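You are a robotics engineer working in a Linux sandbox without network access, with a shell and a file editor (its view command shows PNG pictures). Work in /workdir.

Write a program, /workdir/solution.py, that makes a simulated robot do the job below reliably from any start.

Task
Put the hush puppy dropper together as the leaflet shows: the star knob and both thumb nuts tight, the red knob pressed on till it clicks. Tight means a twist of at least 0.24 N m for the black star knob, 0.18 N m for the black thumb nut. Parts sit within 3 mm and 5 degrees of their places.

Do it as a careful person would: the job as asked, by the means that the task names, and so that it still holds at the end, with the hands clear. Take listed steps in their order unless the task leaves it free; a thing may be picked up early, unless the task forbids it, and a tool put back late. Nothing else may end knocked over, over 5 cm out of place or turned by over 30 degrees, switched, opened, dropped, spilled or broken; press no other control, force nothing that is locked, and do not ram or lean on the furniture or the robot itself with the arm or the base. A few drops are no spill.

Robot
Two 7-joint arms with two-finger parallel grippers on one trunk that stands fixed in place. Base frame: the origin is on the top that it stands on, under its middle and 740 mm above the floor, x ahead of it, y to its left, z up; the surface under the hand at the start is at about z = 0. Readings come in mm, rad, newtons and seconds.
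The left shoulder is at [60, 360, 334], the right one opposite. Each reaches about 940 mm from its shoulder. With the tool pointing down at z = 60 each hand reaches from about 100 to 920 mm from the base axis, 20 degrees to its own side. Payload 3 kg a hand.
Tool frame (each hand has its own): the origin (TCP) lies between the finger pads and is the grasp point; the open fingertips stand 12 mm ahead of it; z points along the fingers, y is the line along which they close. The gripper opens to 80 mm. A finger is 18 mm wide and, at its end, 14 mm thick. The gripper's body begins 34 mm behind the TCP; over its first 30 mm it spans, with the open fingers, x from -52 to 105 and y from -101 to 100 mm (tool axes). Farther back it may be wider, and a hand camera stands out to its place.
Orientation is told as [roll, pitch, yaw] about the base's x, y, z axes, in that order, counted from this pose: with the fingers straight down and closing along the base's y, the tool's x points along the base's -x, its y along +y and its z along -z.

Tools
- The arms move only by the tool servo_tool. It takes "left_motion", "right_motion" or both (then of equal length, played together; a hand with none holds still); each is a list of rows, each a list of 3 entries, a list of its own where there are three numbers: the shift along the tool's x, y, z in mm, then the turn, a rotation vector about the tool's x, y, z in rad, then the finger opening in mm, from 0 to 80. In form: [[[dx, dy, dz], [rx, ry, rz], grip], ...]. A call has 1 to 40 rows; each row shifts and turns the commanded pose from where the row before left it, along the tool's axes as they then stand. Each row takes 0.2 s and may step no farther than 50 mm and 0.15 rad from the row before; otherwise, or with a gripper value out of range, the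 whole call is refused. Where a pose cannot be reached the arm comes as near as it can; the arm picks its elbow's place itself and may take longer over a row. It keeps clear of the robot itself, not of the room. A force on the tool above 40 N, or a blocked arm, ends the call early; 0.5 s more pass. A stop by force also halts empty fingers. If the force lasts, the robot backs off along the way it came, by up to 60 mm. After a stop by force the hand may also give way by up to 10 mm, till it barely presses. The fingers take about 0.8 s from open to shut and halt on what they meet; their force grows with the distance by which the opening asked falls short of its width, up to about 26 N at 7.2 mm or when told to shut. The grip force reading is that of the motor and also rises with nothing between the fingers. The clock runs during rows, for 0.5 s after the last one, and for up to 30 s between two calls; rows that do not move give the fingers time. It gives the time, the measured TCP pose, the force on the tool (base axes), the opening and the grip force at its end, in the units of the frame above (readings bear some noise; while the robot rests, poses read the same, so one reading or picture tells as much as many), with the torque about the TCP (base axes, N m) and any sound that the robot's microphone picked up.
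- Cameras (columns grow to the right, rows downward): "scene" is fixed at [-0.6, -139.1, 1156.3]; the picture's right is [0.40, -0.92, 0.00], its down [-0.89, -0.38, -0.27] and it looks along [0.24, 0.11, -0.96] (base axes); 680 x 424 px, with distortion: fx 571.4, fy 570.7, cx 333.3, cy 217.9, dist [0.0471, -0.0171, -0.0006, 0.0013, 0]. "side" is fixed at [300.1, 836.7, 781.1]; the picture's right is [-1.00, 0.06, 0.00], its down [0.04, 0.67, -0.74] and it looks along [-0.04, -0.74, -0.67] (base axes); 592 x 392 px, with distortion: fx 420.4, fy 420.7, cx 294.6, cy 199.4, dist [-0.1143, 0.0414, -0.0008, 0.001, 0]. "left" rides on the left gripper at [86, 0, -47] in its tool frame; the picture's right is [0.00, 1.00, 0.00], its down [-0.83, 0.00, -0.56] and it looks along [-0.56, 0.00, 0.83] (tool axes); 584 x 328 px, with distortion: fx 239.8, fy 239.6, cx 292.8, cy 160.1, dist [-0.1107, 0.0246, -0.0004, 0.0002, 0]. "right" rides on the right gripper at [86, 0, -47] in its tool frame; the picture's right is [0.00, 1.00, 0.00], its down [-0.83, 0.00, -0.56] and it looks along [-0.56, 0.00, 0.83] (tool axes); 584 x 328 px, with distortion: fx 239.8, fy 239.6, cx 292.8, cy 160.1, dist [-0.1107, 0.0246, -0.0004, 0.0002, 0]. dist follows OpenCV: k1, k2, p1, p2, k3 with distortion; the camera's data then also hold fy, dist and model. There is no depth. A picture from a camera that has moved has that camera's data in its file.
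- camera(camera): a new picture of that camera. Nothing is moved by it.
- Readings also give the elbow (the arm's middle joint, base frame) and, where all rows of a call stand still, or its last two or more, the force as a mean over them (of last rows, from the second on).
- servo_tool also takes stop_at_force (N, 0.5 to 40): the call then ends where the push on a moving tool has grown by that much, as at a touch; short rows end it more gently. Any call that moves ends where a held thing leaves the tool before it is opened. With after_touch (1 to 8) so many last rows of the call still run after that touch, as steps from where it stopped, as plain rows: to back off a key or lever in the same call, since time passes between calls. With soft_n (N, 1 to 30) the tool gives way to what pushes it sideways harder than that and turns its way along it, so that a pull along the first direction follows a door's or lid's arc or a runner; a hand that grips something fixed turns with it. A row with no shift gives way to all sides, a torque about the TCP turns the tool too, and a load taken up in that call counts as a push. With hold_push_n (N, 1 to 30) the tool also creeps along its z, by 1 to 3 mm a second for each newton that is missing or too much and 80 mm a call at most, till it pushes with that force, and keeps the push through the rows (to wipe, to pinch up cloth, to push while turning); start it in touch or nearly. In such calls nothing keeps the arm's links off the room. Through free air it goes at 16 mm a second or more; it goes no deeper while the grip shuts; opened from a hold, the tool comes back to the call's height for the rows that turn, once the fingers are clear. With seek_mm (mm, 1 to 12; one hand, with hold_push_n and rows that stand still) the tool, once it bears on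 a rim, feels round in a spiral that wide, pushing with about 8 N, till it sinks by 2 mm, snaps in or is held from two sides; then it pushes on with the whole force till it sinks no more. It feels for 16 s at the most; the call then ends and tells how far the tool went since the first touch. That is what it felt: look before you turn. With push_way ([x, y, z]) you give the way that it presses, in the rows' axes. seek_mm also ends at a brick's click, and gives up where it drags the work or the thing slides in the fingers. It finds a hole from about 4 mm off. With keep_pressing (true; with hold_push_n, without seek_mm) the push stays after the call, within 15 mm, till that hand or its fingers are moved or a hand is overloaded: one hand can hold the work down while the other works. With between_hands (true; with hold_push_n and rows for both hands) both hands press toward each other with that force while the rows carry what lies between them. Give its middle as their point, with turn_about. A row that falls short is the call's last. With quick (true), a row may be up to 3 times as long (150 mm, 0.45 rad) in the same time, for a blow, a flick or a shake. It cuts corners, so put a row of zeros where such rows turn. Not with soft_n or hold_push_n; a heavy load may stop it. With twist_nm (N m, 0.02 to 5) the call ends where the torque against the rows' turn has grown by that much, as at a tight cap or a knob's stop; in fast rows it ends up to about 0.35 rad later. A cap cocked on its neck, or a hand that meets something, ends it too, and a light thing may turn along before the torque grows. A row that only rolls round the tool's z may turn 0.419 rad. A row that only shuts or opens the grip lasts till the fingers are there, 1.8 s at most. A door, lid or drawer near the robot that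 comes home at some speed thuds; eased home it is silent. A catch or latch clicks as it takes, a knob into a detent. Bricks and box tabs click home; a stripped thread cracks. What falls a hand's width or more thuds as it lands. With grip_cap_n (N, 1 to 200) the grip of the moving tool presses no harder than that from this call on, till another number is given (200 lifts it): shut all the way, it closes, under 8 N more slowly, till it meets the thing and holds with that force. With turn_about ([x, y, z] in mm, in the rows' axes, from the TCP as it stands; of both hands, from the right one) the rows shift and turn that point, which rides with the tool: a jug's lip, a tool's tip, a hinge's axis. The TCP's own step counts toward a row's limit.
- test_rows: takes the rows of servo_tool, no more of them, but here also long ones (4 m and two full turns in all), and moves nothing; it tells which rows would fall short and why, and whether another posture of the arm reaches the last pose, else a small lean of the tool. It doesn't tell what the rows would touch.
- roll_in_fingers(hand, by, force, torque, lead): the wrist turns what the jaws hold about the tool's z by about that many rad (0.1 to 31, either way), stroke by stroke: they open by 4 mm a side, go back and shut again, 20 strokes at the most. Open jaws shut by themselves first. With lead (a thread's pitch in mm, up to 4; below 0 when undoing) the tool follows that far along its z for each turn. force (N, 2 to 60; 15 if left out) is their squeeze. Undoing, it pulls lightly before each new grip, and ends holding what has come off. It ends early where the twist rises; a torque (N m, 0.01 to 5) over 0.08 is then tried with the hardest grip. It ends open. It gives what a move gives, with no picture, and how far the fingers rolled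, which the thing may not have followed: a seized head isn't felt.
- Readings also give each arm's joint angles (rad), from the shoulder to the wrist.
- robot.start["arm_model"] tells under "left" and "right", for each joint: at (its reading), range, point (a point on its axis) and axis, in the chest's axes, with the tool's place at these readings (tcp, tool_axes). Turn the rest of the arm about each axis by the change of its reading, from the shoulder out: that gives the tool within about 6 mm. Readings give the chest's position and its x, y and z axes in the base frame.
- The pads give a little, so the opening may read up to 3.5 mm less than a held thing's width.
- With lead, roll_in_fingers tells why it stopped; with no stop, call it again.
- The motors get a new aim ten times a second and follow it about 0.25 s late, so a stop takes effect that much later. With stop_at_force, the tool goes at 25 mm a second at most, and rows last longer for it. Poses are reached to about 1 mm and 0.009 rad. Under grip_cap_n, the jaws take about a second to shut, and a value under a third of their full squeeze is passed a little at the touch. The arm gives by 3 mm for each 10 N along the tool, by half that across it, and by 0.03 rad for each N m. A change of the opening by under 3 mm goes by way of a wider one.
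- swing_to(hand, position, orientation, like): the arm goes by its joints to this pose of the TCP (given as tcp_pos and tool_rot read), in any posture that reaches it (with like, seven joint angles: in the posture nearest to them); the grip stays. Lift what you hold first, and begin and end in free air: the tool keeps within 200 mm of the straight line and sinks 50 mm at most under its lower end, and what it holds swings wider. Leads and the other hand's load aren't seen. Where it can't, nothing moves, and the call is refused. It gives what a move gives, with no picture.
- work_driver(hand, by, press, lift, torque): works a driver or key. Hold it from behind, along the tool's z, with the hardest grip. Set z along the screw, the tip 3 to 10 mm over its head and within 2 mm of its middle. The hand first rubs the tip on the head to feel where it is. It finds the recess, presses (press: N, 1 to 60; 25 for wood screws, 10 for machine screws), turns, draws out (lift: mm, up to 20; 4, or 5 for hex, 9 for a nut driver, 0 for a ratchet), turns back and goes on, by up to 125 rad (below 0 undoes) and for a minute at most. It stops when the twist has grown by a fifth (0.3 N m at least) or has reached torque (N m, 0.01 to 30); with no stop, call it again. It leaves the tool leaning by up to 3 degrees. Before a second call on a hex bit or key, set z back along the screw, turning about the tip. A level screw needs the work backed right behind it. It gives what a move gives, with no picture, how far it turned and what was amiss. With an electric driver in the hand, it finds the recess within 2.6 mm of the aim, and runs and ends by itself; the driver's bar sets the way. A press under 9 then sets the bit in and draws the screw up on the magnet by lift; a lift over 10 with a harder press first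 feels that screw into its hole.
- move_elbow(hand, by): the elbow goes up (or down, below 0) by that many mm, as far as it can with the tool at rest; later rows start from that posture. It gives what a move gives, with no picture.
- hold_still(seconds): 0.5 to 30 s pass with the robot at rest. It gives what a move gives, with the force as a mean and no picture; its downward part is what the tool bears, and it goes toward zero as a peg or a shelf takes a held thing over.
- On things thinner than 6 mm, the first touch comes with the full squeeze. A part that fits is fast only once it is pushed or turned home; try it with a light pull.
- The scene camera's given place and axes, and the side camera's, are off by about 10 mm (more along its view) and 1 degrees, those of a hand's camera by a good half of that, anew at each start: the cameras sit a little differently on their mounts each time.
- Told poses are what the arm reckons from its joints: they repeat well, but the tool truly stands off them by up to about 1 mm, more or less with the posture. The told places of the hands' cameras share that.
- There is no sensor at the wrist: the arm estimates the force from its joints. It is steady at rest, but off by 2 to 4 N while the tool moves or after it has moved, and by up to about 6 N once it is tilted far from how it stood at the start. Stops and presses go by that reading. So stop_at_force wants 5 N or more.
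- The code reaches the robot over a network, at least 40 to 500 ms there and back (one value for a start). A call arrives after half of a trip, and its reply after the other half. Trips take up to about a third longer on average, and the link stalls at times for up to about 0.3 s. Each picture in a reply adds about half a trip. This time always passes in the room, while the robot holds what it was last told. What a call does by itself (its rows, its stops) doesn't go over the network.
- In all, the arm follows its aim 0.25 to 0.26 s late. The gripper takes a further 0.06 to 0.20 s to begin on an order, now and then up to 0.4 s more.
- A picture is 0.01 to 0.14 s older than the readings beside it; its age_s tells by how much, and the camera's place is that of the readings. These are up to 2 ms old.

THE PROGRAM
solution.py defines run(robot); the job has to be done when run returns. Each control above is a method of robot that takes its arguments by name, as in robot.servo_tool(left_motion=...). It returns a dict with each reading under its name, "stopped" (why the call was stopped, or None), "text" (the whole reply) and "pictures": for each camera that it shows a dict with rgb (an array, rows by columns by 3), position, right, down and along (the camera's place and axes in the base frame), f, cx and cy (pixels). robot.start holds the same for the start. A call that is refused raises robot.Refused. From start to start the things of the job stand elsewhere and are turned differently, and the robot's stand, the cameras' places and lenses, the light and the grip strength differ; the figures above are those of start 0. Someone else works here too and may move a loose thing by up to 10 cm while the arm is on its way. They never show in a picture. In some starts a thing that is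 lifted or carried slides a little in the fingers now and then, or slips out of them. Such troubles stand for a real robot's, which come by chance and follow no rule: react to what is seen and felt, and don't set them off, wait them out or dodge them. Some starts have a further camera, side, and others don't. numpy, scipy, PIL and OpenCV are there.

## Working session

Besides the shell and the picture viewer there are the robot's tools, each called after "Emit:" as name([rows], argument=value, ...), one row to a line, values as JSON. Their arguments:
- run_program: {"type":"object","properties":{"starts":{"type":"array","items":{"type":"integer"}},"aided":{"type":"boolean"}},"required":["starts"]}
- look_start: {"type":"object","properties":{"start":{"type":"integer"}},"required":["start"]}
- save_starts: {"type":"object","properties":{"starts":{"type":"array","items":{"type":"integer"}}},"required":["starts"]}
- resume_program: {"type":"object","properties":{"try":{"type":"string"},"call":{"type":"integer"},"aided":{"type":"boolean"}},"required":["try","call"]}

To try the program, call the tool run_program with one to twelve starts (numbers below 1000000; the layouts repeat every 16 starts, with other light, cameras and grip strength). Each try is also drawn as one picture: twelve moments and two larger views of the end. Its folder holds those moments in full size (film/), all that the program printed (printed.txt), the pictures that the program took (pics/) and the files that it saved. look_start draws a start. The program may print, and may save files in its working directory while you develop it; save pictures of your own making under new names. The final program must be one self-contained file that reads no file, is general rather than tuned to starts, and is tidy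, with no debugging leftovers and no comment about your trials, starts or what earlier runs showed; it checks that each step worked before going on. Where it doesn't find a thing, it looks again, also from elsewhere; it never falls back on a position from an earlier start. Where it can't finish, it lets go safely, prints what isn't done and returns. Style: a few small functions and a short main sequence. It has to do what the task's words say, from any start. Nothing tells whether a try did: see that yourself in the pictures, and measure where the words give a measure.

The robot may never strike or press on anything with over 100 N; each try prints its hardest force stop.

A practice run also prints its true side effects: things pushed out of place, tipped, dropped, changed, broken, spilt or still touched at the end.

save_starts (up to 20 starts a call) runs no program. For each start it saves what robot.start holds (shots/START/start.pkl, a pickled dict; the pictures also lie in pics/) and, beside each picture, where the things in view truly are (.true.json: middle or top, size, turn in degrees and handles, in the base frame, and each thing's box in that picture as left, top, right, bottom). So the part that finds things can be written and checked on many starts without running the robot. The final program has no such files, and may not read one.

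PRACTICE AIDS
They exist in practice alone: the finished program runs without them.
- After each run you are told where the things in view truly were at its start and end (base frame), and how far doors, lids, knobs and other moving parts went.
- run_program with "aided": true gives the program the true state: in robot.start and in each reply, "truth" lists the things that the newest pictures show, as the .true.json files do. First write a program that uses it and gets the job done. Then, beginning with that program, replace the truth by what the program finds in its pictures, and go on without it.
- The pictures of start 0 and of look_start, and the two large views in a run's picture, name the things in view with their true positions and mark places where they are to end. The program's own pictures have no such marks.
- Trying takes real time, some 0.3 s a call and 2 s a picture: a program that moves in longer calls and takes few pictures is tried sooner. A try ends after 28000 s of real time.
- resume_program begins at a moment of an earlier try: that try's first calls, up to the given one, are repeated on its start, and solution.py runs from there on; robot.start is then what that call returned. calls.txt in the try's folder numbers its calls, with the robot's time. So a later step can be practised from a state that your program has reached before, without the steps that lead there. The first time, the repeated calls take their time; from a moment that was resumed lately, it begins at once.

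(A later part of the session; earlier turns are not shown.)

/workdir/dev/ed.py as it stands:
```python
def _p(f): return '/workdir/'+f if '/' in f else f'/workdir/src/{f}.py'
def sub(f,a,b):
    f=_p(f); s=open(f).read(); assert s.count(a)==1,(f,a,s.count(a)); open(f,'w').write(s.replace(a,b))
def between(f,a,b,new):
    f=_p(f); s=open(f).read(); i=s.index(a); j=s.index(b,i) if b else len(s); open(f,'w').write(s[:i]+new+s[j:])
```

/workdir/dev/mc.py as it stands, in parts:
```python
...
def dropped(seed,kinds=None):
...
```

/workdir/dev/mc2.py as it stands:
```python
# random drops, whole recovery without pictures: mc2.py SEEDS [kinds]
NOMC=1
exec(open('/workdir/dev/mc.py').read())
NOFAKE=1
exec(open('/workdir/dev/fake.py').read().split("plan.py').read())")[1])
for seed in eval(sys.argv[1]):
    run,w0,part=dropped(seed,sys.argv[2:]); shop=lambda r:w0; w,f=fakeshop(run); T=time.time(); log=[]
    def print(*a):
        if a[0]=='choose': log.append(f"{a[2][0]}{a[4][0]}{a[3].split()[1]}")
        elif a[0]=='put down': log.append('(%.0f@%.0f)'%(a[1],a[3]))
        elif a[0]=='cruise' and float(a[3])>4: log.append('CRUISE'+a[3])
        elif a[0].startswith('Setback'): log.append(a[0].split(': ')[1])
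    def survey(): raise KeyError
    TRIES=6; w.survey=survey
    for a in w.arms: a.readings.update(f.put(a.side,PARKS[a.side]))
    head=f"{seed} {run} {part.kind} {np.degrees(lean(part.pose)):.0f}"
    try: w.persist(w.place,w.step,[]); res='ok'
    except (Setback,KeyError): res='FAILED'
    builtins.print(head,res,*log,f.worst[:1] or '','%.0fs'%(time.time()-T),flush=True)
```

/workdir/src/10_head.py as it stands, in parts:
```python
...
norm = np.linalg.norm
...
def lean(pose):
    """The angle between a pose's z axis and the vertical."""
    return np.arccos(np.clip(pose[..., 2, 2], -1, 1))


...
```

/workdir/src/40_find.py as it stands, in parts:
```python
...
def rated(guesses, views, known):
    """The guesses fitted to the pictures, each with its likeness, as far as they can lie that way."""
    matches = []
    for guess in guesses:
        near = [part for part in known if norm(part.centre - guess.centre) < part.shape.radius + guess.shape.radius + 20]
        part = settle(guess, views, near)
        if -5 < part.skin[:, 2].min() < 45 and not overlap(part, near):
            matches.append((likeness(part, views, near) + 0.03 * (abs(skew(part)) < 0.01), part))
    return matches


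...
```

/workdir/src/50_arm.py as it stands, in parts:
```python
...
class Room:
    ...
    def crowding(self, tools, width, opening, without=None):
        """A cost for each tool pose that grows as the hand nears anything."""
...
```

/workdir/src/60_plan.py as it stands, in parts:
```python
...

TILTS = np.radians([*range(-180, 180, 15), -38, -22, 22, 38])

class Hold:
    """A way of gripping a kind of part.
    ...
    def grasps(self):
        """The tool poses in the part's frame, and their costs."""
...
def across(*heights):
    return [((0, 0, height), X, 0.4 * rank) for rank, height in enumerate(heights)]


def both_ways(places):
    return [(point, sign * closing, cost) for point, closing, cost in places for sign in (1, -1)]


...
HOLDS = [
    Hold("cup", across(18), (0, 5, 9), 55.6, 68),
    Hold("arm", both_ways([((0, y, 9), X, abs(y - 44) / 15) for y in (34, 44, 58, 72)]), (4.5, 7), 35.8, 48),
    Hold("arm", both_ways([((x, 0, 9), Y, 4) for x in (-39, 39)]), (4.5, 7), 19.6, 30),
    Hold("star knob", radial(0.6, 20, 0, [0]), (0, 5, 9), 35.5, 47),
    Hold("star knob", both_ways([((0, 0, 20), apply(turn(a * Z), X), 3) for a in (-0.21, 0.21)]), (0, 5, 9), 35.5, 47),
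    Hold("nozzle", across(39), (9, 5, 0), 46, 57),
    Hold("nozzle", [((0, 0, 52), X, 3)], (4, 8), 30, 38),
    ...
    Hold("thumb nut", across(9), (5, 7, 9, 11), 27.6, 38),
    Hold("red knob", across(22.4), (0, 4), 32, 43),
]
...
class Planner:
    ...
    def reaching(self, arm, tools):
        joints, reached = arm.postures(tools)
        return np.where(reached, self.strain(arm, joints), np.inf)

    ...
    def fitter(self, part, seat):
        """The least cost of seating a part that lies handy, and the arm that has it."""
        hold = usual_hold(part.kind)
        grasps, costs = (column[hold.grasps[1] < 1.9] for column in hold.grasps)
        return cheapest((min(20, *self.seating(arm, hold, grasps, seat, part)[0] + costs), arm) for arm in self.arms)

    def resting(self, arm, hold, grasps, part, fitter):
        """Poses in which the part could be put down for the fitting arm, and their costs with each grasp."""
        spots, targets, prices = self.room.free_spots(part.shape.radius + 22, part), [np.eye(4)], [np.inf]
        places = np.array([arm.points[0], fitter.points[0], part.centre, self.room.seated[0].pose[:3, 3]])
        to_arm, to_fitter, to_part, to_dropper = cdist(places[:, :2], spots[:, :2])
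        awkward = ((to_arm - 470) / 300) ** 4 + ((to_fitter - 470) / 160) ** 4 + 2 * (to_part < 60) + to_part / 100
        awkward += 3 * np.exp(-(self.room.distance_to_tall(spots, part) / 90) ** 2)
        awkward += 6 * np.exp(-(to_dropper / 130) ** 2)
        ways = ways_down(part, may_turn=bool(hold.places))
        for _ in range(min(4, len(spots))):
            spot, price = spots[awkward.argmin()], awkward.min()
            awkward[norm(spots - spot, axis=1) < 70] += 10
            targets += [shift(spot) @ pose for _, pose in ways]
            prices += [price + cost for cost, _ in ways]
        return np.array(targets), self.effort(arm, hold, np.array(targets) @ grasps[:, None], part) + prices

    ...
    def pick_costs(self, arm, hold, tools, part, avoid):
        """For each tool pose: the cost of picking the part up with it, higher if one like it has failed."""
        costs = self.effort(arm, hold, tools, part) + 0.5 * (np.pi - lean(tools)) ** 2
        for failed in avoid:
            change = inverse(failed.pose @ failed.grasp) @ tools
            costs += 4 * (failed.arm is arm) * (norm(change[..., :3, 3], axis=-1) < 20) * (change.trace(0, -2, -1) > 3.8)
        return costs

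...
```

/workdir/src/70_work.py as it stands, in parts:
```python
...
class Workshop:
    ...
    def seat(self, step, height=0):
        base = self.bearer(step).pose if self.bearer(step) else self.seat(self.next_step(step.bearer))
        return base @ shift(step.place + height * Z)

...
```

```bash
cd /workdir && cat src/20_shapes.py | sed -n 60,150p
```

```text
        self.radius = norm(corners - self.centre, axis=1).max()
        skin = np.argwhere(self.cells & ~ndimage.binary_erosion(self.cells))
        skin = np.random.default_rng(0).permutation(skin)
        self.skin = skin[np.sort(np.unique(skin // 4, axis=0, return_index=True)[1])] + self.low + 0.5

    def _fill(self, solid, filled):
        solid = solid - self.low
        for lower, upper in zip(solid, solid[1:]):
            for level in range(round(lower[0, 2]), round(upper[0, 2])):
                share = np.clip((level + 0.5 - lower[0, 2]) / (upper[0, 2] - lower[0, 2]), 0, 1)
                outline = 5 * (lower + share * (upper - lower))[:, 1::-1]
                fine = np.zeros(5 * np.array(self.cells.shape[:2]), np.uint8)
                cv2.fillPoly(fine, [outline.astype(np.int32)], 1)
                self.cells[fine[2::5, 2::5] > 0, level] = filled

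    def _exposed(self, pieces):
        """The edge pieces that are not buried, each with a point in the air beside it."""
        middle, extent, first, second = np.array(pieces).transpose(1, 0, 2)
        first[self.contains(middle + 1.2 * unit(first + second))] *= -1
        beside = middle + 1.2 * unit(first + second)
        return np.array([middle, extent, first, second, beside])[:, ~self.contains(beside)]

    def contains(self, points):
        index = np.moveaxis((points - self.low).astype(np.int32), -1, 0)
        return self.cells.ravel()[np.ravel_multi_index(index, self.cells.shape, mode="clip")]

    def hides(self, points, eye):
        """Which points cannot be seen from the eye; both are given in the shape's frame."""
        ways = unit(eye - points)
        nearest = ((self.centre - points) * ways).sum(1)
        near = norm(points + np.maximum(nearest, 0)[:, None] * ways - self.centre, axis=1) < self.radius
        along = np.maximum(nearest[near] - self.radius, 0)[:, None] + np.arange(0, 2 * self.radius, 2.0)
        near[near] = self.contains(points[near, None] + along[..., None] * ways[near, None]).any(1)
        return near


def arm_outline():
    half = np.vstack([circle(26, np.linspace(-1.48, -0.39, 7)), [(49.6, -9.8), (49.6, 9.8)],
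                      circle(26, np.linspace(0.39, 0.82, 3)), [(17.7, 123.6)]])
    return np.vstack([half, half[::-1] * (-1, 1)])


def star_outline(mean_radius, lobe):
    return circle(mean_radius + lobe * np.cos(5 * angles(60)), angles(60))


def ball_profile(radius, height):
    return [(radius * np.cos(a), height + radius * np.sin(a)) for a in np.linspace(-0.86, 1.25, 11)]


SHAPES = {
    "stand": Shape(
        bevelled(-65, 65, -60, 130, 0, 16, 1.5), bevelled(-15, 15, 90, 120, 12, 88, 1.8),
        block(-9.8, 9.8, 95.2, 114.8, 88, 103.4), turned((3.8, 103), (3.8, 116.2), (2.8, 117.2), at=(0, 105)),
        loft((rectangle(-7, 7, 89, 90), 41), (rectangle(-7, 7, 28, 90), 80), (rectangle(-7, 7, 28, 90), 88)),
        turned((34, 16), (34, 20.5)), hollows=[turned((28, 16), (31, 20.5))]),
    "cup": Shape(turned((26.5, 0), (28.5, 26)), hollows=[turned((23.7, 3), (25.4, 26))]),
    "arm": Shape(
        prism(arm_outline(), 0, 16), *[turned((2.7, 16), (2.7, 38), (1.2, 44), at=(x, 0)) for x in (-38.8, 38.8)],
        hollows=[turned((16.6, 0), (16.6, 15), (17.6, 16)), block(-10.6, 10.6, 94.4, 115.6, 0, 16)]),
    "star knob": Shape(
        turned((13.5, 0), (13.5, 15.5)),
        loft((star_outline(17.8, 2.05), 15.5), (star_outline(17.8, 2.05), 24.5), (star_outline(14.95, 1.45), 28)),
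        hollows=[turned((4.3, 0), (4.3, 15))]),
    "nozzle": Shape(
        turned((12.7, 0), (15.9, 10), (15.9, 34), (23, 34), (23, 42), (15, 42), (15, 53), (13.4, 56)),
        hollows=[turned((9, 0), (10.2, 56))]),
    "ring": Shape(turned((23.5, 0), (23.5, 5)), hollows=[turned((15.5, 0), (15.5, 5))]),
    "hopper": Shape(
        turned((24, 0), (24, 6), (19.5, 6), (19.5, 14), (52, 50), (52, 80)),
        block(51, 82, -13, 13, 68, 80), block(-82, -51, -13, 13, 68, 80), block(-38, 38, -7, 7, 0, 6),
        *[turned((3, 80), (3, 103), at=(x, 0)) for x in (-70, 70)],
        *[turned((8, 0), (8, 6), at=(x, 0)) for x in (-38.8, 38.8)],
        hollows=[turned((15.6, 0), (15.6, 15), (49, 51), (49, 80))]),
    "plunger": Shape(turned((6, 0), (9, 6), (9, 18), (14, 19), (14, 26), (7, 34), (6, 34), (6, 55), (10.5, 55),
                            (10.5, 59), (6, 59), (6, 116), (3.5, 116), (3.5, 125), (2, 128))),
    "spring": Shape(turned((9.7, 0), (9.7, 32.5)), hollows=[turned((7.2, 0), (7.2, 32.5))]),
    "bridge": Shape(block(-82, 82, -12, 12, 0, 10),
                    hollows=[turned((r, 0), (r, 10), at=(x, 0)) for x, r in ((-70, 3.6), (0, 6.7), (70, 3.6))]),
    "thumb nut": Shape(turned((8.7, 0), (8.7, 4), (13.6, 4), (13.8, 9), (13.3, 14)),
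                       hollows=[turned((3.3, 0), (3.3, 14))]),
    "red knob": Shape(turned((10.4, 0), *ball_profile(16, 22.4)), hollows=[turned((3.7, 0), (3.7, 13))]),
    "pegs": Shape(
        turned((19, 0), (19, 7)), turned((7, 0), (7, 20), at=(0, 80)), turned((6, 0), (6, 12), at=(90, 0)),
        turned((14, 0), (14, 18), at=(85, 80)), *[block(-68, -32, y - 4, y + 4, 0, 8) for y in (-43, 33)]),
    "pads": Shape(block(-7.9, 8.7, 39.7, 49.3, -5, 9.9), block(-7.9, 8.7, -49.3, -39.7, -5, 9.9)),
    "finger": Shape(loft((rectangle(-13, 13, 10, 29), -40), (rectangle(-13, 13, 10, 29), -24),
                         (rectangle(-10.5, 10.5, -2, 19), -9), (rectangle(-10, 10, -2, 16), 13))),
}
REVERSIBLE = ("ring", "spring", "bridge")
```

```bash
cd /workdir && export OMP_NUM_THREADS=1 OPENBLAS_NUM_THREADS=1 && cat > /tmp/e.py <<'EOF'
exec(open('/workdir/dev/ed.py').read())
sub('60_plan','''    Hold("nozzle", across(39)''','''    Hold("star knob", both_ways([((0, 0, 11), X, 3)]), (0,), 35.5, 47),
    Hold("nozzle", across(39)''')
sub('60_plan','''    Hold("red knob", across''','''    Hold("thumb nut", [((0, 0, -2), X, 4)], (0,), 27.6, 38),
    Hold("red knob", across''')
sub('60_plan','across(18), (0, 5, 9)','across(18, 9), (0, 5, 9)')
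EOF
python3 /tmp/e.py; (timeout 500 python3 dev/mc2.py "[2,152,13,14,15,16,17]" > /tmp/a1 2>&1 & timeout 500 python3 dev/mc2.py "[146,40,18,19,20,21,22]" > /tmp/a2 2>&1; wait); cat /tmp/a1 /tmp/a2 | cut -c1-200
```

```text
2 026_start61 star knob 180 FAILED rS32.6 (35@180) lS28.9 (34@180) lS28.6 (34@180) lS28.6 (33@180) lS28.6 (34@180) lS28.6  130s
152 025_start56 star knob 180 ok lS22.0 (24@105) ld5.8  50s
13 026_start63 thumb nut 90 ok lM33.4 (9@90) ld2.2  26s
14 023_start38 thumb nut 0 ok rd0.6  8s
15 026_start67 bridge 0 FAILED lSinf no hand can get at the bridge  0s
16 025_start47 spring 90 FAILED lSinf no hand can get at the spring  11s
17 026_start54 thumb nut 180 ok rS28.2 (34@180) rS22.7 (16@85) rd0.4  45s
146 026_start63 thumb nut 180 FAILED rS29.6 (34@180) rS28.3 (27@120) rS28.2 (33@180) rS28.4 (34@180) rS28.1 (33@180) rS28.4  118s
40 025_start47 thumb nut 180 FAILED lM49.3 (37@180) lS30.2 (35@180) lS29.7 (34@180) lS29.6 (34@180) lS29.4 (34@180) lS29.6  87s
18 026_start63 ring 0 ok lS10.9 (4@0) ld0.5  6s
19 025_start49 ring 0 ok rM25.6 (2@0) rd0.4  6s
20 026_start63 nozzle 0 ok rd7.6  9s
21 023_start43 thumb nut 0 ok rd0.8  7s
22 026_start54 ring 0 ok rS9.5 (3@0) rd0.3  6s
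```

```bash
cd /workdir && export OMP_NUM_THREADS=1 OPENBLAS_NUM_THREADS=1 && cat > /tmp/d.py <<'EOF'
NOMC=1
exec(open('/workdir/dev/mc.py').read())
for seed in (146,2):
    run,w,part=dropped(seed,[]); P=w.planner; seat=w.seat(w.step,w.step.release); least,fitter=P.fitter(part,seat)
    print(seed,run,part.kind,part.centre,least,fitter.side)
    hold=[h for h in HOLDS if h.kind==part.kind][-1]; grasps,costs=hold.grasps
    for arm in w.arms:
        picks,poses=P.picks(arm,hold,grasps,part,[])
        few=np.argsort(picks+costs/2)[:24]; few=few[picks[few]<100]
        if not len(few): continue
        T,rests=P.resting(arm,hold,grasps[few],part,fitter); print(np.unique((T[1:,:2,3]/30).round(),axis=0).tolist())
        for j,i in enumerate(few):
            fl=np.degrees(lean(T))<110; r=np.where(fl,rests[j],np.inf); tools=(T@grasps[i])[fl]; tools=tools[lean(tools)>1.4]
            print(arm.side,'tilt %.0f'%np.degrees(np.pi-lean(poses[i]@grasps[i])),grasps[i][:3,3].round(),'pick %.1f cost %.1f rest %.1f flip %.1f @%.0f'%(picks[i],costs[i],rests[j].min(),r.min(),np.degrees(lean(T[r.argmin()]))), len(tools),(w.room.crowding(tools,hold.width,hold.opening,part)<100).sum(),(P.reaching(arm,tools)<100).sum())
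EOF
timeout 500 python3 /tmp/d.py 2>&1 | cut -c1-150 | head -120
```

```text
146 026_start63 thumb nut [ 355.71 -194.98   13.96] 0.08140818897994581 right
[[6.0, 2.0], [6.0, 3.0], [11.0, -11.0], [11.0, -10.0], [13.0, -9.0], [14.0, -7.0]]
left tilt 30 [ 0.  0. -2.] pick 4.8 cost 9.2 rest 22.3 flip inf @0 288 0 28
left tilt 15 [ 0.  0. -2.] pick 5.2 cost 9.8 rest 22.4 flip inf @0 384 0 0
left tilt 45 [ 0.  0. -2.] pick 7.0 cost 8.7 rest 25.9 flip inf @0 288 18 68
[[12.0, -14.0], [12.0, -13.0], [12.0, -11.0], [12.0, -10.0], [13.0, -13.0], [13.0, -11.0], [13.0, -10.0], [13.0, -9.0], [13.0, -8.0], [14.0, -13.0], [
right tilt 30 [ 0.  0. -2.] pick 0.9 cost 9.2 rest 21.7 flip inf @0 288 0 62
right tilt 45 [ 0.  0. -2.] pick 1.6 cost 8.7 rest 22.9 flip 25.8 @105 288 12 109
right tilt 0 [ 0.  0. -2.] pick 1.3 cost 10.3 rest 21.7 flip inf @0 480 0 0
2 026_start61 star knob [317.54  65.92  11.95] 0.031870391581201085 right
```

```bash
cd /workdir && export OMP_NUM_THREADS=1 OPENBLAS_NUM_THREADS=1 && cat > /tmp/e.py <<'EOF'
exec(open('/workdir/dev/ed.py').read())
sub('60_plan','''    Hold("star knob", both_ways([((0, 0, 11), X, 3)]), (0,), 35.5, 47),
''','')
sub('60_plan','''    Hold("thumb nut", [((0, 0, -2), X, 4)], (0,), 27.6, 38),
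''','')
sub('60_plan','across(18, 9), (0, 5, 9)','across(18), (0, 5, 9)')
sub('60_plan','-38, -22, 22, 38]','-158, -38, -22, 22, 38, 158]')
sub('60_plan','for _ in range(min(4, len(spots))):','for _ in range(min(14 if lean(part.pose) > 2.4 else 4, len(spots))):')
EOF
python3 /tmp/e.py; (timeout 560 python3 dev/mc2.py "[2,152,17]" > /tmp/a1 2>&1 & timeout 560 python3 dev/mc2.py "[146,40,12,9]" > /tmp/a2 2>&1; wait); cat /tmp/a1 /tmp/a2 | cut -c1-200
```

```text
Traceback (most recent call last):
  File "/workdir/dev/mc2.py", line 17, in <module>
    try: w.persist(w.place,w.step,[]); res='ok'
         ~~~~~~~~~^^^^^^^^^^^^^^^^^^^
  File "/workdir/src/70_work.py", line 425, in persist
    if action(step, *more):
       ~~~~~~^^^^^^^^^^^^^
  File "/workdir/src/70_work.py", line 318, in place
    part, plan = self.approach(step, avoid)
                 ~~~~~~~~~~~~~^^^^^^^^^^^^^
  File "/workdir/src/70_work.py", line 183, in approach
    plan = self.planner.choose(part, self.seat(step, step.release), avoid)
  File "/workdir/src/60_plan.py", line 277, in choose
    _, rests = self.resting(arm, hold, grasps[few], part, fitter)
               ~~~~~~~~~~~~^^^^^^^^^^^^^^^^^^^^^^^^^^^^^^^^^^^^^^
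  File "/workdir/src/60_plan.py", line 196, in resting
    return np.array(targets), self.effort(arm, hold, np.array(targets) @ grasps[:, None], part) + prices
                              ~~~~~~~~~~~^^^^^^^^^^^^^^^^^^^^^^^^^^^^^^^^^^^^^^^^^^^^^^^^^^^^^^
  File "/workdir/src/60_plan.py", line 164, in effort
    more = measure(poses[possible])
  File "/workdir/src/60_plan.py", line 161, in <lambda>
    for measure in (lambda some: self.room.crowding(some, hold.width, hold.opening, without),
                                 ~~~~~~~~~~~~~~~~~~^^^^^^^^^^^^^^^^^^^^^^^^^^^^^^^^^^^^^^^^^
  File "/workdir/src/50_arm.py", line 326, in crowding
    heights = (placed[..., 2] - self.lookup(self.floor, placed)) / np.tile(wanted, len(corners))
                                ~~~~~~~~~~~^^^^^^^^^^^^^^^^^^^^
  File "/workdir/src/50_arm.py", line 309, in lookup
    return sample(chart.astype(np.float32), (points - TABLE[0, 0])[..., 1::-1] / CELL)
  File "/workdir/src/30_views.py", line 39, in sample
    values = cv2.remap(image, where, None, cv2.INTER_LINEAR).reshape(where.size // 2, -1)
             ~~~~~~~~~^^^^^^^^^^^^^^^^^^^^^^^^^^^^^^^^^^^^^^
cv2.error: OpenCV(4.12.0) /io/opencv/modules/imgproc/src/imgwarp.cpp:1713: error: (-215:Assertion failed) dst.cols < SHRT_MAX && dst.rows < SHRT_MAX && src.cols < SHRT_MAX && src.rows < SHRT_MAX in fu

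146 026_start63 thumb nut 180 ok rS19.7 (13@90) rd0.6  38s
40 025_start47 thumb nut 180 ok lM49.3 (37@180) lS19.5 (11@90) ld0.5  44s
Traceback (most recent call last):
  File "/workdir/dev/mc2.py", line 17, in <module>
    try: w.persist(w.place,w.step,[]); res='ok'
         ~~~~~~~~~^^^^^^^^^^^^^^^^^^^
  File "/workdir/src/70_work.py", line 425, in persist
    if action(step, *more):
       ~~~~~~^^^^^^^^^^^^^
  File "/workdir/src/70_work.py", line 318, in place
    part, plan = self.approach(step, avoid)
                 ~~~~~~~~~~~~~^^^^^^^^^^^^^
  File "/workdir/src/70_work.py", line 183, in approach
    plan = self.planner.choose(part, self.seat(step, step.release), avoid)
  File "/workdir/src/60_plan.py", line 277, in choose
    _, rests = self.resting(arm, hold, grasps[few], part, fitter)
               ~~~~~~~~~~~~^^^^^^^^^^^^^^^^^^^^^^^^^^^^^^^^^^^^^^
  File "/workdir/src/60_plan.py", line 196, in resting
    return np.array(targets), self.effort(arm, hold, np.array(targets) @ grasps[:, None], part) + prices
                              ~~~~~~~~~~~^^^^^^^^^^^^^^^^^^^^^^^^^^^^^^^^^^^^^^^^^^^^^^^^^^^^^^
  File "/workdir/src/60_plan.py", line 164, in effort
    more = measure(poses[possible])
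  File "/workdir/src/60_plan.py", line 161, in <lambda>
    for measure in (lambda some: self.room.crowding(some, hold.width, hold.opening, without),
                                 ~~~~~~~~~~~~~~~~~~^^^^^^^^^^^^^^^^^^^^^^^^^^^^^^^^^^^^^^^^^
  File "/workdir/src/50_arm.py", line 326, in crowding
    heights = (placed[..., 2] - self.lookup(self.floor, placed)) / np.tile(wanted, len(corners))
                                ~~~~~~~~~~~^^^^^^^^^^^^^^^^^^^^
  File "/workdir/src/50_arm.py", line 309, in lookup
    return sample(chart.astype(np.float32), (points - TABLE[0, 0])[..., 1::-1] / CELL)
  File "/workdir/src/30_views.py", line 39, in sample
    values = cv2.remap(image, where, None, cv2.INTER_LINEAR).reshape(where.size // 2, -1)
             ~~~~~~~~~^^^^^^^^^^^^^^^^^^^^^^^^^^^^^^^^^^^^^^
cv2.error: OpenCV(4.12.0) /io/opencv/modules/imgproc/src/imgwarp.cpp:1713: error: (-215:Assertion failed) dst.cols < SHRT_MAX && dst.rows < SHRT_MAX && src.cols < SHRT_MAX && src.rows < SHRT_MAX in fu
```

```bash
cd /workdir && cat src/30_views.py
```

```text
class Part:
    """A thing of a known kind at a pose."""

    def __init__(self, kind, pose):
        self.kind, self.shape, self.pose = kind, SHAPES[kind], pose

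    @property
    def centre(self):
        return apply(self.pose, self.shape.centre)

    @property
    def skin(self):
        return apply(self.pose, self.shape.skin)

    def moved(self, change):
        return Part(self.kind, change @ self.pose)

    def hides(self, points, eye):
        back = inverse(self.pose)
        return self.shape.hides(apply(back, points + 3 * unit(eye - points)), apply(back, eye))


def move(parts, change):
    for part in parts:
        part.pose = change @ part.pose


# ---------------------------------------------------------------- pictures

MOUNT = frame([[0, -0.8273, -0.5618], [1, 0, 0], [0, -0.5618, 0.8273]], [86, 0, -47])


def sample(image, pixels):
    """An image's values at (..., 2) pixel positions; zero outside of it."""
    count = pixels.size // 2
    where = np.zeros((count // 64 + 1, 64, 2), np.float32)
    where.reshape(-1, 2)[:count] = pixels.reshape(-1, 2)
    values = cv2.remap(image, where, None, cv2.INTER_LINEAR).reshape(where.size // 2, -1)
    return values[:count].reshape(pixels.shape[:-1] + image.shape[2:])


class View:
    """A hand camera's picture, with the tool pose, finger opening and load with which it was taken."""

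    def __init__(self, picture, tool, opening, mount, cast=0, load=None):
        self.picture, self.tool, self.opening, self.cast, self.load = picture, tool, opening, cast, load
        self.rgb = np.asarray(picture["rgb"], np.uint8)
        self.pose = tool @ mount
        self.eye = self.pose[:3, 3]
        self.focal = np.array([picture["f"], picture.get("fy", picture["f"])])
        self.middle = np.array([picture["cx"], picture["cy"]])
        self.distortion = picture.get("dist", [0] * 5)

    def _distort(self, plane):
        k1, k2, p1, p2, k3 = self.distortion
        x, y = plane[..., 0], plane[..., 1]
        square = np.minimum(x * x + y * y, 4)
        scale = 1 + square * (k1 + square * (k2 + square * k3)) + 2 * (p1 * y + p2 * x)
        return np.stack([x * scale + p2 * square, y * scale + p1 * square], -1)

    def project(self, points):
        local = (points - self.eye) @ self.pose[:3, :3]
        plane = np.clip(local[..., :2] / np.maximum(local[..., 2:], 1e-3), -9, 9)
        return self._distort(plane) * self.focal + self.middle

    def rays(self, pixels):
        """The pixels' directions in the camera's axes."""
        plane = wanted = (pixels - self.middle) / self.focal
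        for _ in range(12):
            plane = plane + wanted - self._distort(plane)
        return np.column_stack([plane, np.ones(len(plane))])

    def cover(self, *clouds):
        """A mask of the convex outlines of point clouds."""
        mask = np.zeros(self.rgb.shape[:2], np.uint8)
        for cloud in clouds:
            cv2.fillConvexPoly(mask, cv2.convexHull(self.project(cloud).round().astype(np.int32)), 1)
        return mask

    @cached_property
    def clear(self):
        """1 where the picture is not taken up by the hand's own fingers or its load."""
        finger, sides = SHAPES["finger"].skin, () if self.opening is None else (1, -1)
        slices = [(finger[abs(finger[:, 2] - z) < 9] + self.opening / 2 * Y) * (1, side, 1)
                  for z in range(-35, 15, 8) for side in sides] + ([self.load.skin] if self.load else [])
        return np.pad(1 - self.cover(*[apply(self.tool, cloud) for cloud in slices])[3:-3, 3:-3], 3)

    @cached_property
    def slopes(self):
        """The colour gradients along columns and rows, relative to the local brightness."""
        smooth = cv2.GaussianBlur(self.rgb.astype(np.float32), (0, 0), 0.7)
        level = cv2.GaussianBlur(smooth.mean(2), (0, 0), 4)[..., None] + 30
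        return [cv2.Scharr(smooth, -1, *order, scale=1 / 32) / level for order in ((1, 0), (0, 1))]

    def shades(self):
        """The logarithms of red, green and blue, less the camera's cast."""
        return (np.log(cv2.GaussianBlur(self.rgb.astype(np.float32), (0, 0), 0.8) + 12) - self.cast).transpose(2, 0, 1)

    @cached_property
    def colours(self):
        """How far each pixel (0 to 255) has each colour, judged against the wood of the table."""
        r, g, b = self.shades()
        wooden = (abs(r - b - 0.45) < 0.2) & (r - g < 0.35) & (r > np.percentile(r, 30))
        warmth, level = np.median(np.append((r - b)[wooden], 0.4)), np.percentile(r, 70)
        red, teal, yellow = expit((r - g - 0.47) / 0.04), expit((g - r - 0.14) / 0.03), expit((g - b - 0.5) / 0.05)
        warm, dark = expit((r - b - 0.65 * warmth) / 0.025), expit((level - g - 0.62) / 0.1)
        plain = (1 - red) * (1 - teal)
        ground = plain * warm * expit((g - level + 1) / 0.1)
        shares = {"red": red, "teal": teal, "yellow": plain * yellow, "ground": ground,
                  "steel": (plain - ground) * expit((r - b + 0.15) / 0.025),
                  "white": plain * (1 - warm) * (1 - dark), "black": plain * dark * (1 - yellow)}
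        return {name: (255 * share).astype(np.uint8) for name, share in shares.items()}

    @cached_property
    def edge_maps(self):
        """Nearness (0 to 255) to an edge, for eight directions, stacked one above the other."""
        maps, (du, dv) = [], self.slopes
        for nu, nv in circle(1, angles(16)[:8]).astype(np.float32):
            strength = np.maximum(norm(du * nu + dv * nv, axis=-1) - norm(du * nv - dv * nu, axis=-1), 0)
            distinct = (255 * strength ** 2 / (strength ** 2 + 0.07 ** 2)).astype(np.uint8)
            maps.append(cv2.GaussianBlur(cv2.dilate(distinct, np.ones((3, 3))), (0, 0), 1.2) * self.clear)
        return np.vstack(maps)

    def sees(self, points):
        return sample(self.clear, self.project(points)) > 0

    def contrast(self, pixels, normals):
        """The strength of edges that run across the normals at these pixels."""
        du, dv = (sample(slope, pixels) for slope in self.slopes)
        nu, nv = normals[..., :1], normals[..., 1:]
        return np.maximum(norm(du * nu + dv * nv, axis=-1) - norm(du * nv - dv * nu, axis=-1), 0)

    def outline(self, part, others=(), most=500):
        """A part's visible edges: points, pixels, normals in the picture and weights."""
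        middle, extent, first, second, beside = part.shape.edges
        eye = apply(inverse(part.pose), self.eye)
        facing = [((eye - middle) * face).sum(1) > 0 for face in (first, second)]
        rim = facing[0] != facing[1]
        keep = np.flatnonzero(rim | facing[0] & ((first * second).sum(1) < 0.8))
        keep = keep[::len(keep) // most + 1]
        keep = keep[~part.shape.hides(beside[keep], eye)]
        for other in others:
            if other is not part:
                keep = keep[~other.hides(apply(part.pose, middle[keep]), self.eye)]
        keep = keep[self.sees(apply(part.pose, middle[keep]))]
        points = apply(part.pose, middle[keep])
        pixels = self.project(points)
        along = 10 * (self.project(apply(part.pose, middle[keep] + extent[keep] / 10)) - pixels)
        weights = np.minimum(norm(along, axis=1), 4) * np.where(rim[keep], 1, 0.5)
        return points, pixels, unit(along)[:, ::-1] * (1, -1), weights

    def nearest_edges(self, pixels, normals, reach):
        """How far along the normals the picture's edges lie, and how distinct they are (0 to 1)."""
        offsets = np.arange(-reach - 0.5, reach + 0.6, 0.5)
        profile = self.contrast(pixels[:, None] + offsets[:, None] * normals[:, None], normals[:, None])
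        before, here, after = profile[:, :-2], profile[:, 1:-1], profile[:, 2:]
        places = offsets[1:-1] + 0.25 * (after - before) / np.maximum(2 * here - before - after, 1e-6)
        distinct = here ** 2 / (here ** 2 + 0.05 ** 2) * (here >= before) * (here > after)
        best = np.arange(len(pixels)), (distinct * here ** 0.3 / (1 + (2 * places / reach) ** 2)).argmax(1)
        return np.clip(places[best], -reach, reach), distinct[best]


# ---------------------------------------------------------------- measuring

def edge_equations(parts, views, others, pivot, reach):
    """For each visible edge piece: its pixel motion per shift and turn, its miss, distinctness and weight."""
    rows = [np.zeros((0, 9))]
    for view, part in product(views, parts):
        points, pixels, normals, weights = view.outline(part, [*parts, *others])
        if len(points):
            nudged = view.project(points[:, None] + 0.1 * np.eye(3))
            motion = 10 * ((nudged - pixels[:, None]) * normals[:, None]).sum(2)
            rows.append(np.column_stack([motion, np.cross(points - pivot, motion),
                                         *view.nearest_edges(pixels, normals, reach), weights]))
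    rows = np.concatenate(rows)
    return rows[:, :6], *rows[:, 6:].T


def fit(parts, views, slack, others=(), reaches=(6, 4, 3, 2, 2), pivot=None):
    """The rigid motion that lays the parts' edges on those in the pictures.

    slack gives the expected size of the shifts along, and the turns about, the base axes.
    """
    pivot, total, change = parts[-1].centre if pivot is None else pivot, np.zeros(6), np.eye(4)
    stiffness = np.diag(20 / np.square(slack))
    for reach in reaches:
        motion, miss, distinct, weight = edge_equations(
            [part.moved(change) for part in parts], views, others, pivot + total[:3], reach)
        step = np.zeros(6)
        for scale in (0.6, 0.4, 0.3, 0.25, 0.25):
            trusted = motion.T * distinct * weight / (1 + ((miss - motion @ step) / (scale * reach)) ** 2)
            step = np.linalg.solve(trusted @ motion + stiffness, trusted @ miss - stiffness @ total)
        change = shift(step[:3]) @ turn(step[3:], pivot + total[:3]) @ change
        total += step
    return change


def support(parts, views, others=()):
    """The share of the parts' visible edges that the pictures confirm."""
    _, miss, distinct, weight = edge_equations(parts, views, others, 0, 2)
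    return (weight * distinct / (1 + (miss / 1.2) ** 4)).sum() / (weight.sum() + 10)


def matched_rays(views):
    """Features that two views share: the views' indices and the rays in both."""
    sift, found = cv2.SIFT_create(contrastThreshold=0.015, enable_precise_upscale=True), []
    for view in views:
        spots, traits = sift.detectAndCompute(view.rgb, cv2.erode(view.clear, np.ones((25, 25))))
        found.append((view.rays(np.reshape([spot.pt for spot in spots], (-1, 2))), traits))
    matches = [(i, j, found[i][0][best.queryIdx], found[j][0][best.trainIdx])
               for i, j in combinations(range(len(views)), 2) if min(len(found[i][0]), len(found[j][0])) > 1
               for best, runner_up in cv2.BFMatcher().knnMatch(found[i][1], found[j][1], k=2)
               if best.distance < 0.8 * runner_up.distance]
    return [np.array(column) for column in zip(*matches)]


def landmarks(views):
    """Points on patterned surfaces, where matched rays meet in clusters."""
    first, second, *rays = matched_rays(views)
    poses = np.array([view.pose for view in views])
    a, b = (unit(np.einsum("nij,nj->ni", poses[index, :3, :3], ray)) for index, ray in zip((first, second), rays))
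    base, normal = poses[second, :3, 3] - poses[first, :3, 3], np.cross(a, b)
    points = poses[first, :3, 3] + a * ((np.cross(base, b) * normal).sum(1) / ((normal ** 2).sum(1) + 1e-9))[:, None]
    points = points[(abs((base * unit(normal)).sum(1)) < 2) & (norm(normal, axis=1) > 0.15)]
    return points[cKDTree(points).query(points, 4)[0][:, -1] < 15]


def colour_cast(views):
    """How far a camera's shades are off, judged by the wood: the warmer of the two common plain colours."""
    shades = r, g, b = np.hstack([view.shades()[:, ::3, ::3] for view in views])
    plain = (abs(r - g - 0.38 * (r - b)) < 0.11) & (abs(r - b - 0.2) < 0.55) & (g > np.percentile(g, 30))
    wood = plain & (r - b > (r - b)[plain].mean())
    for _ in range(5):
        wood = plain & (r - b > (np.median((r - b)[wood]) + np.median((r - b)[plain & ~wood])) / 2)
    return np.median((shades - g)[:, wood], 1) - np.float32((0.15, 0, -0.24))


def calibrate(views):
    """The camera's pose on the hand for which matched rays meet and the open pads are in their places."""
    first, second, first_rays, second_rays = matched_rays(views)
    tools = np.array([view.tool for view in views])

    def misses(mount, keep=slice(None)):
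        one, two = tools[first[keep]] @ mount, tools[second[keep]] @ mount
        a = np.einsum("nij,nj->ni", one[:, :3, :3], first_rays[keep])
        b = np.einsum("nij,nj->ni", two[:, :3, :3], second_rays[keep])
        planes = np.cross(one[:, :3, 3] - two[:, :3, 3], [a, b])
        return views[0].focal[0] * (planes[0] * b).sum(1) / np.sqrt((planes ** 2).sum((0, 2)) + 1)

    def improved(mount, gate, may_shift):
        def changed(change):
            return shift(may_shift * change[:3]) @ turn(change[3:] / 1000) @ mount

        keep = abs(misses(mount)) < gate
        return changed(least_squares(lambda change: misses(changed(change), keep), np.zeros(6),
                                     loss="cauchy", f_scale=gate / 4).x)

    mount = MOUNT
    for gate in (15, 4, 1.5):
        mount = improved(mount, gate, True)
    in_hand = [View(view.picture, np.eye(4), None, mount) for view in views]
    offset = fit([Part("pads", np.eye(4))], in_hand, (9, 9, 9, 1e-4, 1e-4, 1e-4), reaches=(12, 8, 5, 3, 2))
    print("pads", offset[:3, 3], len(first))  # dev
    return improved(improved(inverse(offset) @ mount, 4, False), 1.5, False)
```

```bash
cd /workdir && export OMP_NUM_THREADS=1 OPENBLAS_NUM_THREADS=1 && cat > /tmp/e.py <<'EOF'
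exec(open('/workdir/dev/ed.py').read())
sub('30_views','''    where = np.zeros((count // 64 + 1, 64, 2), np.float32)
''','''    where = np.zeros((int(count ** 0.5) + 1,) * 2 + (2,), np.float32)
''')
EOF
python3 /tmp/e.py; (timeout 560 python3 dev/mc2.py "[2,17]" > /tmp/a1 2>&1 & timeout 560 python3 dev/mc2.py "[152,12,9]" > /tmp/a2 2>&1; wait); cat /tmp/a1 /tmp/a2 | cut -c1-200; awk 'length>120 && !/# dev$/ {print FILENAME": "FNR": "length}' src/*.py
```

```text
2 026_start61 star knob 180 ok rS32.6 (35@180) rS18.8 (16@85) ld4.5  82s
17 026_start54 thumb nut 180 ok rS16.8 (10@90) rd0.4  39s
152 025_start56 star knob 180 ok lS26.2 (19@85) rd10.2  70s
12 025_start50 star knob 180 ok rS21.8 (15@85) ld5.8  78s
9 025_start39 thumb nut 180 ok lS15.6 (8@90) rd0.5  51s
src/40_find.py: 137: 121
src/60_plan.py: 232: 121
```

```bash
cd /workdir && cat dev/spy.py dev/truth.py dev/all.sh; cat dev/t70.py
```

```text
# ---- dev harness
import pickle as _pk, time as _tm, traceback as _tb, builtins as _bi
np.set_printoptions(precision=2, suppress=True, linewidth=220)
_LF = None
_NOW = [0, 0.0]
def print(*a):
    global _LF
    if _LF is None: _LF = open('log.txt', 'w')
    _LF.write(f'[{_NOW[0]} {_NOW[1]:.0f}] ' + ' '.join(map(str, a)) + '\n'); _LF.flush()
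import os as _os
_START = int(_os.getcwd().split('start')[-1].split('_')[0]) if 'start' in _os.getcwd() else 0
FACTOR = (1.6, 2.2)[_START % 2]
_CK = _pk.load(open(RESUME, 'rb')) if 'RESUME' in globals() else None
_LAST = {}
def _watch(r):
    for t in r['truth']:
        if 'centre' not in t or 'left_tcp_pos' not in r: continue
        c = np.array(t['centre'], float); n = t['name']; near = min(norm(c - r[h + '_tcp_pos']) for h in ('left', 'right'))
        old = _LAST.setdefault(n, [])
        if 'nut' in n: continue
        if not old: old.append(c)
        i = int(np.argmin([norm(c - o) for o in old]))
        if norm(c - old[i]) > 5 and near > 75: print('MOVED', n, old[i], '->', c, 'tilt', t.get('tilt'), 'hand', round(near))
        if norm(c - old[i]) > 5: old[i] = c
_STEP = [0]
def _assemble(self, step, _f=Workshop.assemble):
    i = _STEP[0]; _STEP[0] += 1
    if _CK and i == 0:
        for arm, m, c in zip(self.arms, _CK['mounts'], _CK.get('casts', (0, 0))): arm.mount, arm.cast = m, c
        for k, v in _CK['room'].items(): setattr(self.room, k, [Part(*p) for p in v] if isinstance(v, list) else v)
    elif i == 0: self.survey()
    if _CK and i < _CK['step'] or i in globals().get('SKIP', ()): return
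    _pk.dump(dict(step=i, call=_NOW[0], mounts=[a.mount for a in self.arms], casts=[a.cast for a in self.arms], readings={k: v for k, v in self.arms[0].readings.items() if k != 'pictures'},
                  room={k: [(p.kind, p.pose) for p in v] if isinstance(v, list) else v for k, v in vars(self.room).items()}), open(f'ck{i}.pkl', 'wb'))
    print('=====', i, step.kind); _f(self, step)
Workshop.assemble = _assemble
class _Spy:
    def __init__(s, robot):
        s._r = robot; s.start = {**(_CK['readings'] if _CK else {}), **robot.start}; s.Refused = robot.Refused; s._f = open('calls.pkl', 'wb'); s.truth = robot.start.get('truth')
        s._put('start', {}, robot.start)
    def _put(s, name, k, r):
        if isinstance(r, dict):
            if r.get('truth'):
                _watch(r); s.truth = r['truth']; names = {t['name'] for t in s.truth}; _TRUTH[0] = [t for t in (_TRUTH[0] or []) if t['name'] not in names] + s.truth
            r = dict(r); r['pictures'] = {c: {a: b for a, b in p.items() if a != 'rgb'} for c, p in r.get('pictures', {}).items()}
        _pk.dump((name, k, r), s._f); s._f.flush()
    def __getattr__(s, name):
        def f(**k):
            _NOW[0] += 1
            if _NOW[1] > globals().get('LIMIT', 2600): raise RuntimeError('dev time limit')
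            try: r = getattr(s._r, name)(**k)
            except s.Refused as e:
                _NOW[0] -= 1; print('REFUSED', name, str(e)[:90], np.round(k.get('position', 0))); raise
            _NOW[1] = r.get('time_s', _NOW[1])
            if r.get('stopped'): print('STOP', name, r['stopped'][:150])
            for key in r:
                if key == 'heard' or 'leant' in key: print('NOTE', key, r[key])
            s._put(name, k, r); return r
        return f
def run(robot, _run=run):
    t, c = _tm.time(), _tm.process_time()
    try: _run(_Spy(robot))
    except Exception: print(_tb.format_exc()); _bi.print(_tb.format_exc()[-100:])
    import resource
    print('END wall', round(_tm.time() - t), 'cpu', round(_tm.process_time() - c), 'MB', resource.getrusage(0).ru_maxrss // 1024)

_NAMES={'dropper stand':'stand','white drip cup':'cup','hopper arm':'arm','white nozzle':'nozzle','red sealing ring':'ring','batter hopper':'hopper','valve plunger':'plunger','valve spring':'spring','teal bridge':'bridge','black star knob':'star knob','black thumb nut':'thumb nut','red lift knob':'red knob'}
_MID={'stand':(0,35,58.5),'arm':(0,49.5,22),'cup':(0,0,13),'nozzle':(0,0,28),'ring':(0,0,2.5),'hopper':(0,0,51.5),'plunger':(0,0,64),'spring':(0,0,16.2),'bridge':(0,0,5),'star knob':(0,0,14),'thumb nut':(0,0,7),'red knob':(0,0,18.6)}
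def truthparts(things):
    out=[]
    for t in things:
        if t['name'] in _NAMES:
            k=_NAMES[t['name']]; p=Part(k,shift(t['centre'])@turn(Z*np.radians(t.get('yaw',0)))@shift(-np.array(_MID[k]))); p.tilt=t.get('tilt',0); p.mid=np.array(t['centre'],float); out.append(p)
    return out
_TRUTH=[None]
def versus(part):
    s=f"at {part.pose[:3,3].round(1)} lean {np.degrees(lean(part.pose)):.1f}"
    P=[p for p in truthparts(_TRUTH[0] or []) if p.kind==part.kind]
    if P:
        m=apply(part.pose,_MID[part.kind]); p=min(P,key=lambda p:norm(p.mid-m)); s+=f" | err {(m-p.mid).round(1)} tilt {p.tilt:.0f}"
    return s
def said(reply):
    return ' / '.join(l for l in reply['text'].split('\n') if not l.startswith(('left','right','chest','time_s')))[:400]
def keep(*a):
    if '_NOW' in globals():
        with open('keep.pkl','ab') as f: _pk.dump((_NOW[0],*a),f)
def probe(tag,arm,part):
    P=[t for t in _TRUTH[0] or [] if _NAMES.get(t['name'])==part.kind]
    t=min(P,key=lambda t:norm(t['centre']-part.centre)) if P else {}
    H=[(t['yaw'],t['tilt']) for t in _TRUTH[0] or [] if t['name'] in('batter hopper',)]
    print('P',tag,arm.pose[:3,3],'q7 %.2f'%arm.reading('joint angles')[6],'yaw %.0f'%np.degrees(arm.reading('tool_rot')[2]),'w',arm.width,arm.reading('ft_force'),arm.reading('wrist_torque')[2],'|',*[t.get(k) for k in('centre','yaw','tilt')],*H)
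def staircase(arm,part,grasp):
    about=inverse(grasp)[:3,3]
    for T in globals().get('STAIRS',(0.45,)):
        arm.grip(arm.hold.opening); arm.roll(arm.reading('joint angles')[6]-0.5,0,about); arm.grip(0); probe('pre',arm,part)
        stop=arm.roll(1.0,0,about,0.05,twist_nm=T); probe(f'T {T} {bool(stop)}',arm,part)
def truth_now():
    try:
        T = {p.kind: p for p in truthparts(_TRUTH[0])}; S = inverse(T['stand'].pose)
        yaw = lambda k: np.degrees(np.arctan((S @ T[k].pose)[1, 0] / (S @ T[k].pose)[0, 0])).round()
        return f"| arm {yaw('arm')} nozzle {apply(S, T['nozzle'].mid)[0]:.1f} hopper {apply(S, T['hopper'].mid)[0]:.1f} yaw {yaw('hopper')} bridge {apply(S, T['bridge'].mid)[0]:.1f}"
    except Exception: return ''
export OMP_NUM_THREADS=1 OPENBLAS_NUM_THREADS=1; cd /workdir
python3 $1 015_start{2,6,8,10,14,11} 008_start13 007_start0 > /tmp/o1 2>&1 & python3 $1 007_start{1,3,5,7,9,12,15} 020_start4 > /tmp/o2 2>&1; wait; cat /tmp/o1 /tmp/o2 | uniq
exec(open('/workdir/dev/lib.py').read())
for run in sys.argv[1:]:
    s=int(run.split('start')[1]); V=runviews(run,0,135)[:15]; P=truthparts(shottruth(s)); known=[]; t=time.time(); out=[]
    for kind in [*list(LOOKS)[:-2],'thumb nut','star knob','spring']:
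        F=find(kind,V,known)
        err=lambda q:min(norm(apply(q.pose,_MID[kind])-p.mid) for p in P if p.kind==kind)
        if not F: out.append(kind+' NONE'); continue
        sc,q=F[0]; known.append(q); p=min([p for p in P if p.kind==kind],key=lambda p:norm(p.mid-q.centre))
        bad=err(q)>4 or abs(np.degrees(lean(q.pose))-p.tilt)>5
        out.append(f"{sc/LOOKS[kind].sure*100:.0f}"+(f" {kind} BAD {err(q):.0f}mm {np.degrees(lean(q.pose)):.0f}v{p.tilt}" if bad else ''))
    room=Room(); room.loose=known; room.chart(V)
    print(s,'%.0fs'%(time.time()-t),' '.join(out),'bare',room.bare.sum(),'floor',(room.floor>0).sum(),[c.round(2).tolist() for c in map(np.float64,casts(run).values())] if not os.environ.get('NOCAST') else '',flush=True)
```

```bash
cd /workdir && export OMP_NUM_THREADS=1 OPENBLAS_NUM_THREADS=1 && cat > /tmp/e.py <<'EOF'
exec(open('/workdir/dev/ed.py').read())
sub('40_find','''        near = [part for part in known if norm(part.centre - guess.centre) < part.shape.radius + guess.shape.radius + 20]
''','''        reach = guess.shape.radius + 20
        near = [part for part in known if norm(part.centre - guess.centre) < part.shape.radius + reach]
''')
sub('60_plan','''            costs += 4 * (failed.arm is arm) * (norm(change[..., :3, 3], axis=-1) < 20) * (change.trace(0, -2, -1) > 3.8)
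''','''            alike = (norm(change[..., :3, 3], axis=-1) < 20) & (change.trace(0, -2, -1) > 3.8)
            costs += 4 * alike * (failed.arm is arm)
''')
EOF
python3 /tmp/e.py; ls -d runs/026* runs/025* | tr '\n' ' '
(timeout 570 python3 dev/t70.py $(cd runs; ls -d 026_start* 025_start*) > /tmp/a1 2>&1 & timeout 570 python3 dev/fake.py 015_start{2,8,11} 007_start{1,5} 020_start4 > /tmp/a2 2>&1; wait); cut -c1-130 /tmp/a1; cut -c1-300 /tmp/a2
```

```text
runs/025_start32 runs/025_start39 runs/025_start44 runs/025_start46 runs/025_start47 runs/025_start49 runs/025_start50 runs/025_start51 runs/025_start52 runs/025_start56 runs/026_start53 runs/026_start54 runs/026_start57 runs/026_start58 runs/026_start59 runs/026_start61 runs/026_start63 runs/026_start65 runs/026_start67 runs/026_start68 32 10s 108 114 119 116 105 112 103 102 103 106 108 118 121 bare 22315 floor 5012 [[0.02, 0.0, -0.0], [-0.03, 0.0, 0.04]]
39 13s 115 114 120 120 114 114 110 101 120 105 111 125 128 bare 25362 floor 5123 [[-0.01, 0.0, 0.04], [0.0, 0.0, 0.03]]
44 12s 123 119 117 118 124 132 117 123 121 117 110 121 135 bare 24670 floor 5090 [[-0.01, 0.0, 0.02], [-0.02, 0.0, 0.04]]
46 12s 119 116 124 135 124 132 117 117 125 103 120 131 134 bare 24225 floor 5178 [[-0.01, 0.0, 0.01], [-0.0, 0.0, 0.04]]
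47 9s 123 116 132 120 117 123 109 111 120 114 111 128 131 bare 24762 floor 5153 [[0.02, 0.0, 0.01], [-0.01, 0.0, 0.03]]
49 20s 125 119 130 118 125 133 115 119 121 113 105 thumb nut BAD 1mm 52v47 132 121 bare 23807 floor 5268 [[-0.01, 0.0, 0.03], [-0.
50 12s 110 114 109 102 114 124 114 108 121 114 116 130 134 bare 24079 floor 5239 [[0.04, 0.0, -0.01], [-0.02, 0.0, 0.03]]
51 9s 113 117 120 132 123 133 120 121 114 113 111 125 136 bare 24727 floor 5166 [[-0.01, 0.0, 0.05], [-0.09, 0.0, 0.13]]
52 16s 116 116 120 117 114 116 115 103 114 118 103 114 95 bare 23940 floor 5338 [[0.04, 0.0, -0.05], [0.05, 0.0, -0.06]]
56 12s 131 116 123 135 120 125 113 117 118 111 119 127 126 bare 24699 floor 5210 [[0.02, 0.0, 0.03], [0.02, 0.0, 0.03]]
53 12s 123 113 121 130 117 125 115 108 112 113 114 110 123 bare 25223 floor 5267 [[-0.0, 0.0, -0.03], [0.05, 0.0, -0.04]]
54 12s 120 118 113 112 121 127 120 118 120 119 121 121 138 bare 24032 floor 4714 [[0.02, 0.0, -0.05], [0.0, 0.0, 0.0]]
57 18s 112 112 115 106 113 118 111 104 113 117 110 123 120 bare 23647 floor 5228 [[-0.06, 0.0, 0.02], [-0.0, 0.0, 0.01]]
58 19s 122 117 126 130 116 119 106 101 100 108 116 119 109 bare 24335 floor 5339 [[-0.03, 0.0, 0.02], [-0.01, 0.0, 0.01]]
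59 14s 114 113 122 108 114 121 112 116 110 111 111 118 131 bare 25574 floor 5262 [[-0.01, 0.0, 0.09], [-0.0, 0.0, 0.05]]
61 18s 116 115 111 131 116 125 107 117 113 111 115 110 130 bare 25262 floor 5278 [[0.02, 0.0, -0.01], [0.03, 0.0, 0.0]]
63 10s 123 124 130 124 125 137 113 116 126 119 117 130 137 bare 25102 floor 5136 [[0.04, 0.0, -0.01], [-0.0, 0.0, 0.02]]
65 21s 114 115 125 105 117 119 116 120 109 113 106 126 130 bare 23682 floor 5299 [[0.02, 0.0, 0.01], [-0.0, 0.0, 0.02]]
67 9s 116 117 122 136 123 132 119 122 118 118 114 126 142 bare 23572 floor 5171 [[-0.01, 0.0, 0.03], [-0.01, 0.0, 0.04]]
68 12s 113 114 124 131 113 114 118 104 112 118 101 113 102 bare 24096 floor 5292 [[-0.03, 0.0, 0.05], [-0.03, 0.0, 0.03]]
```

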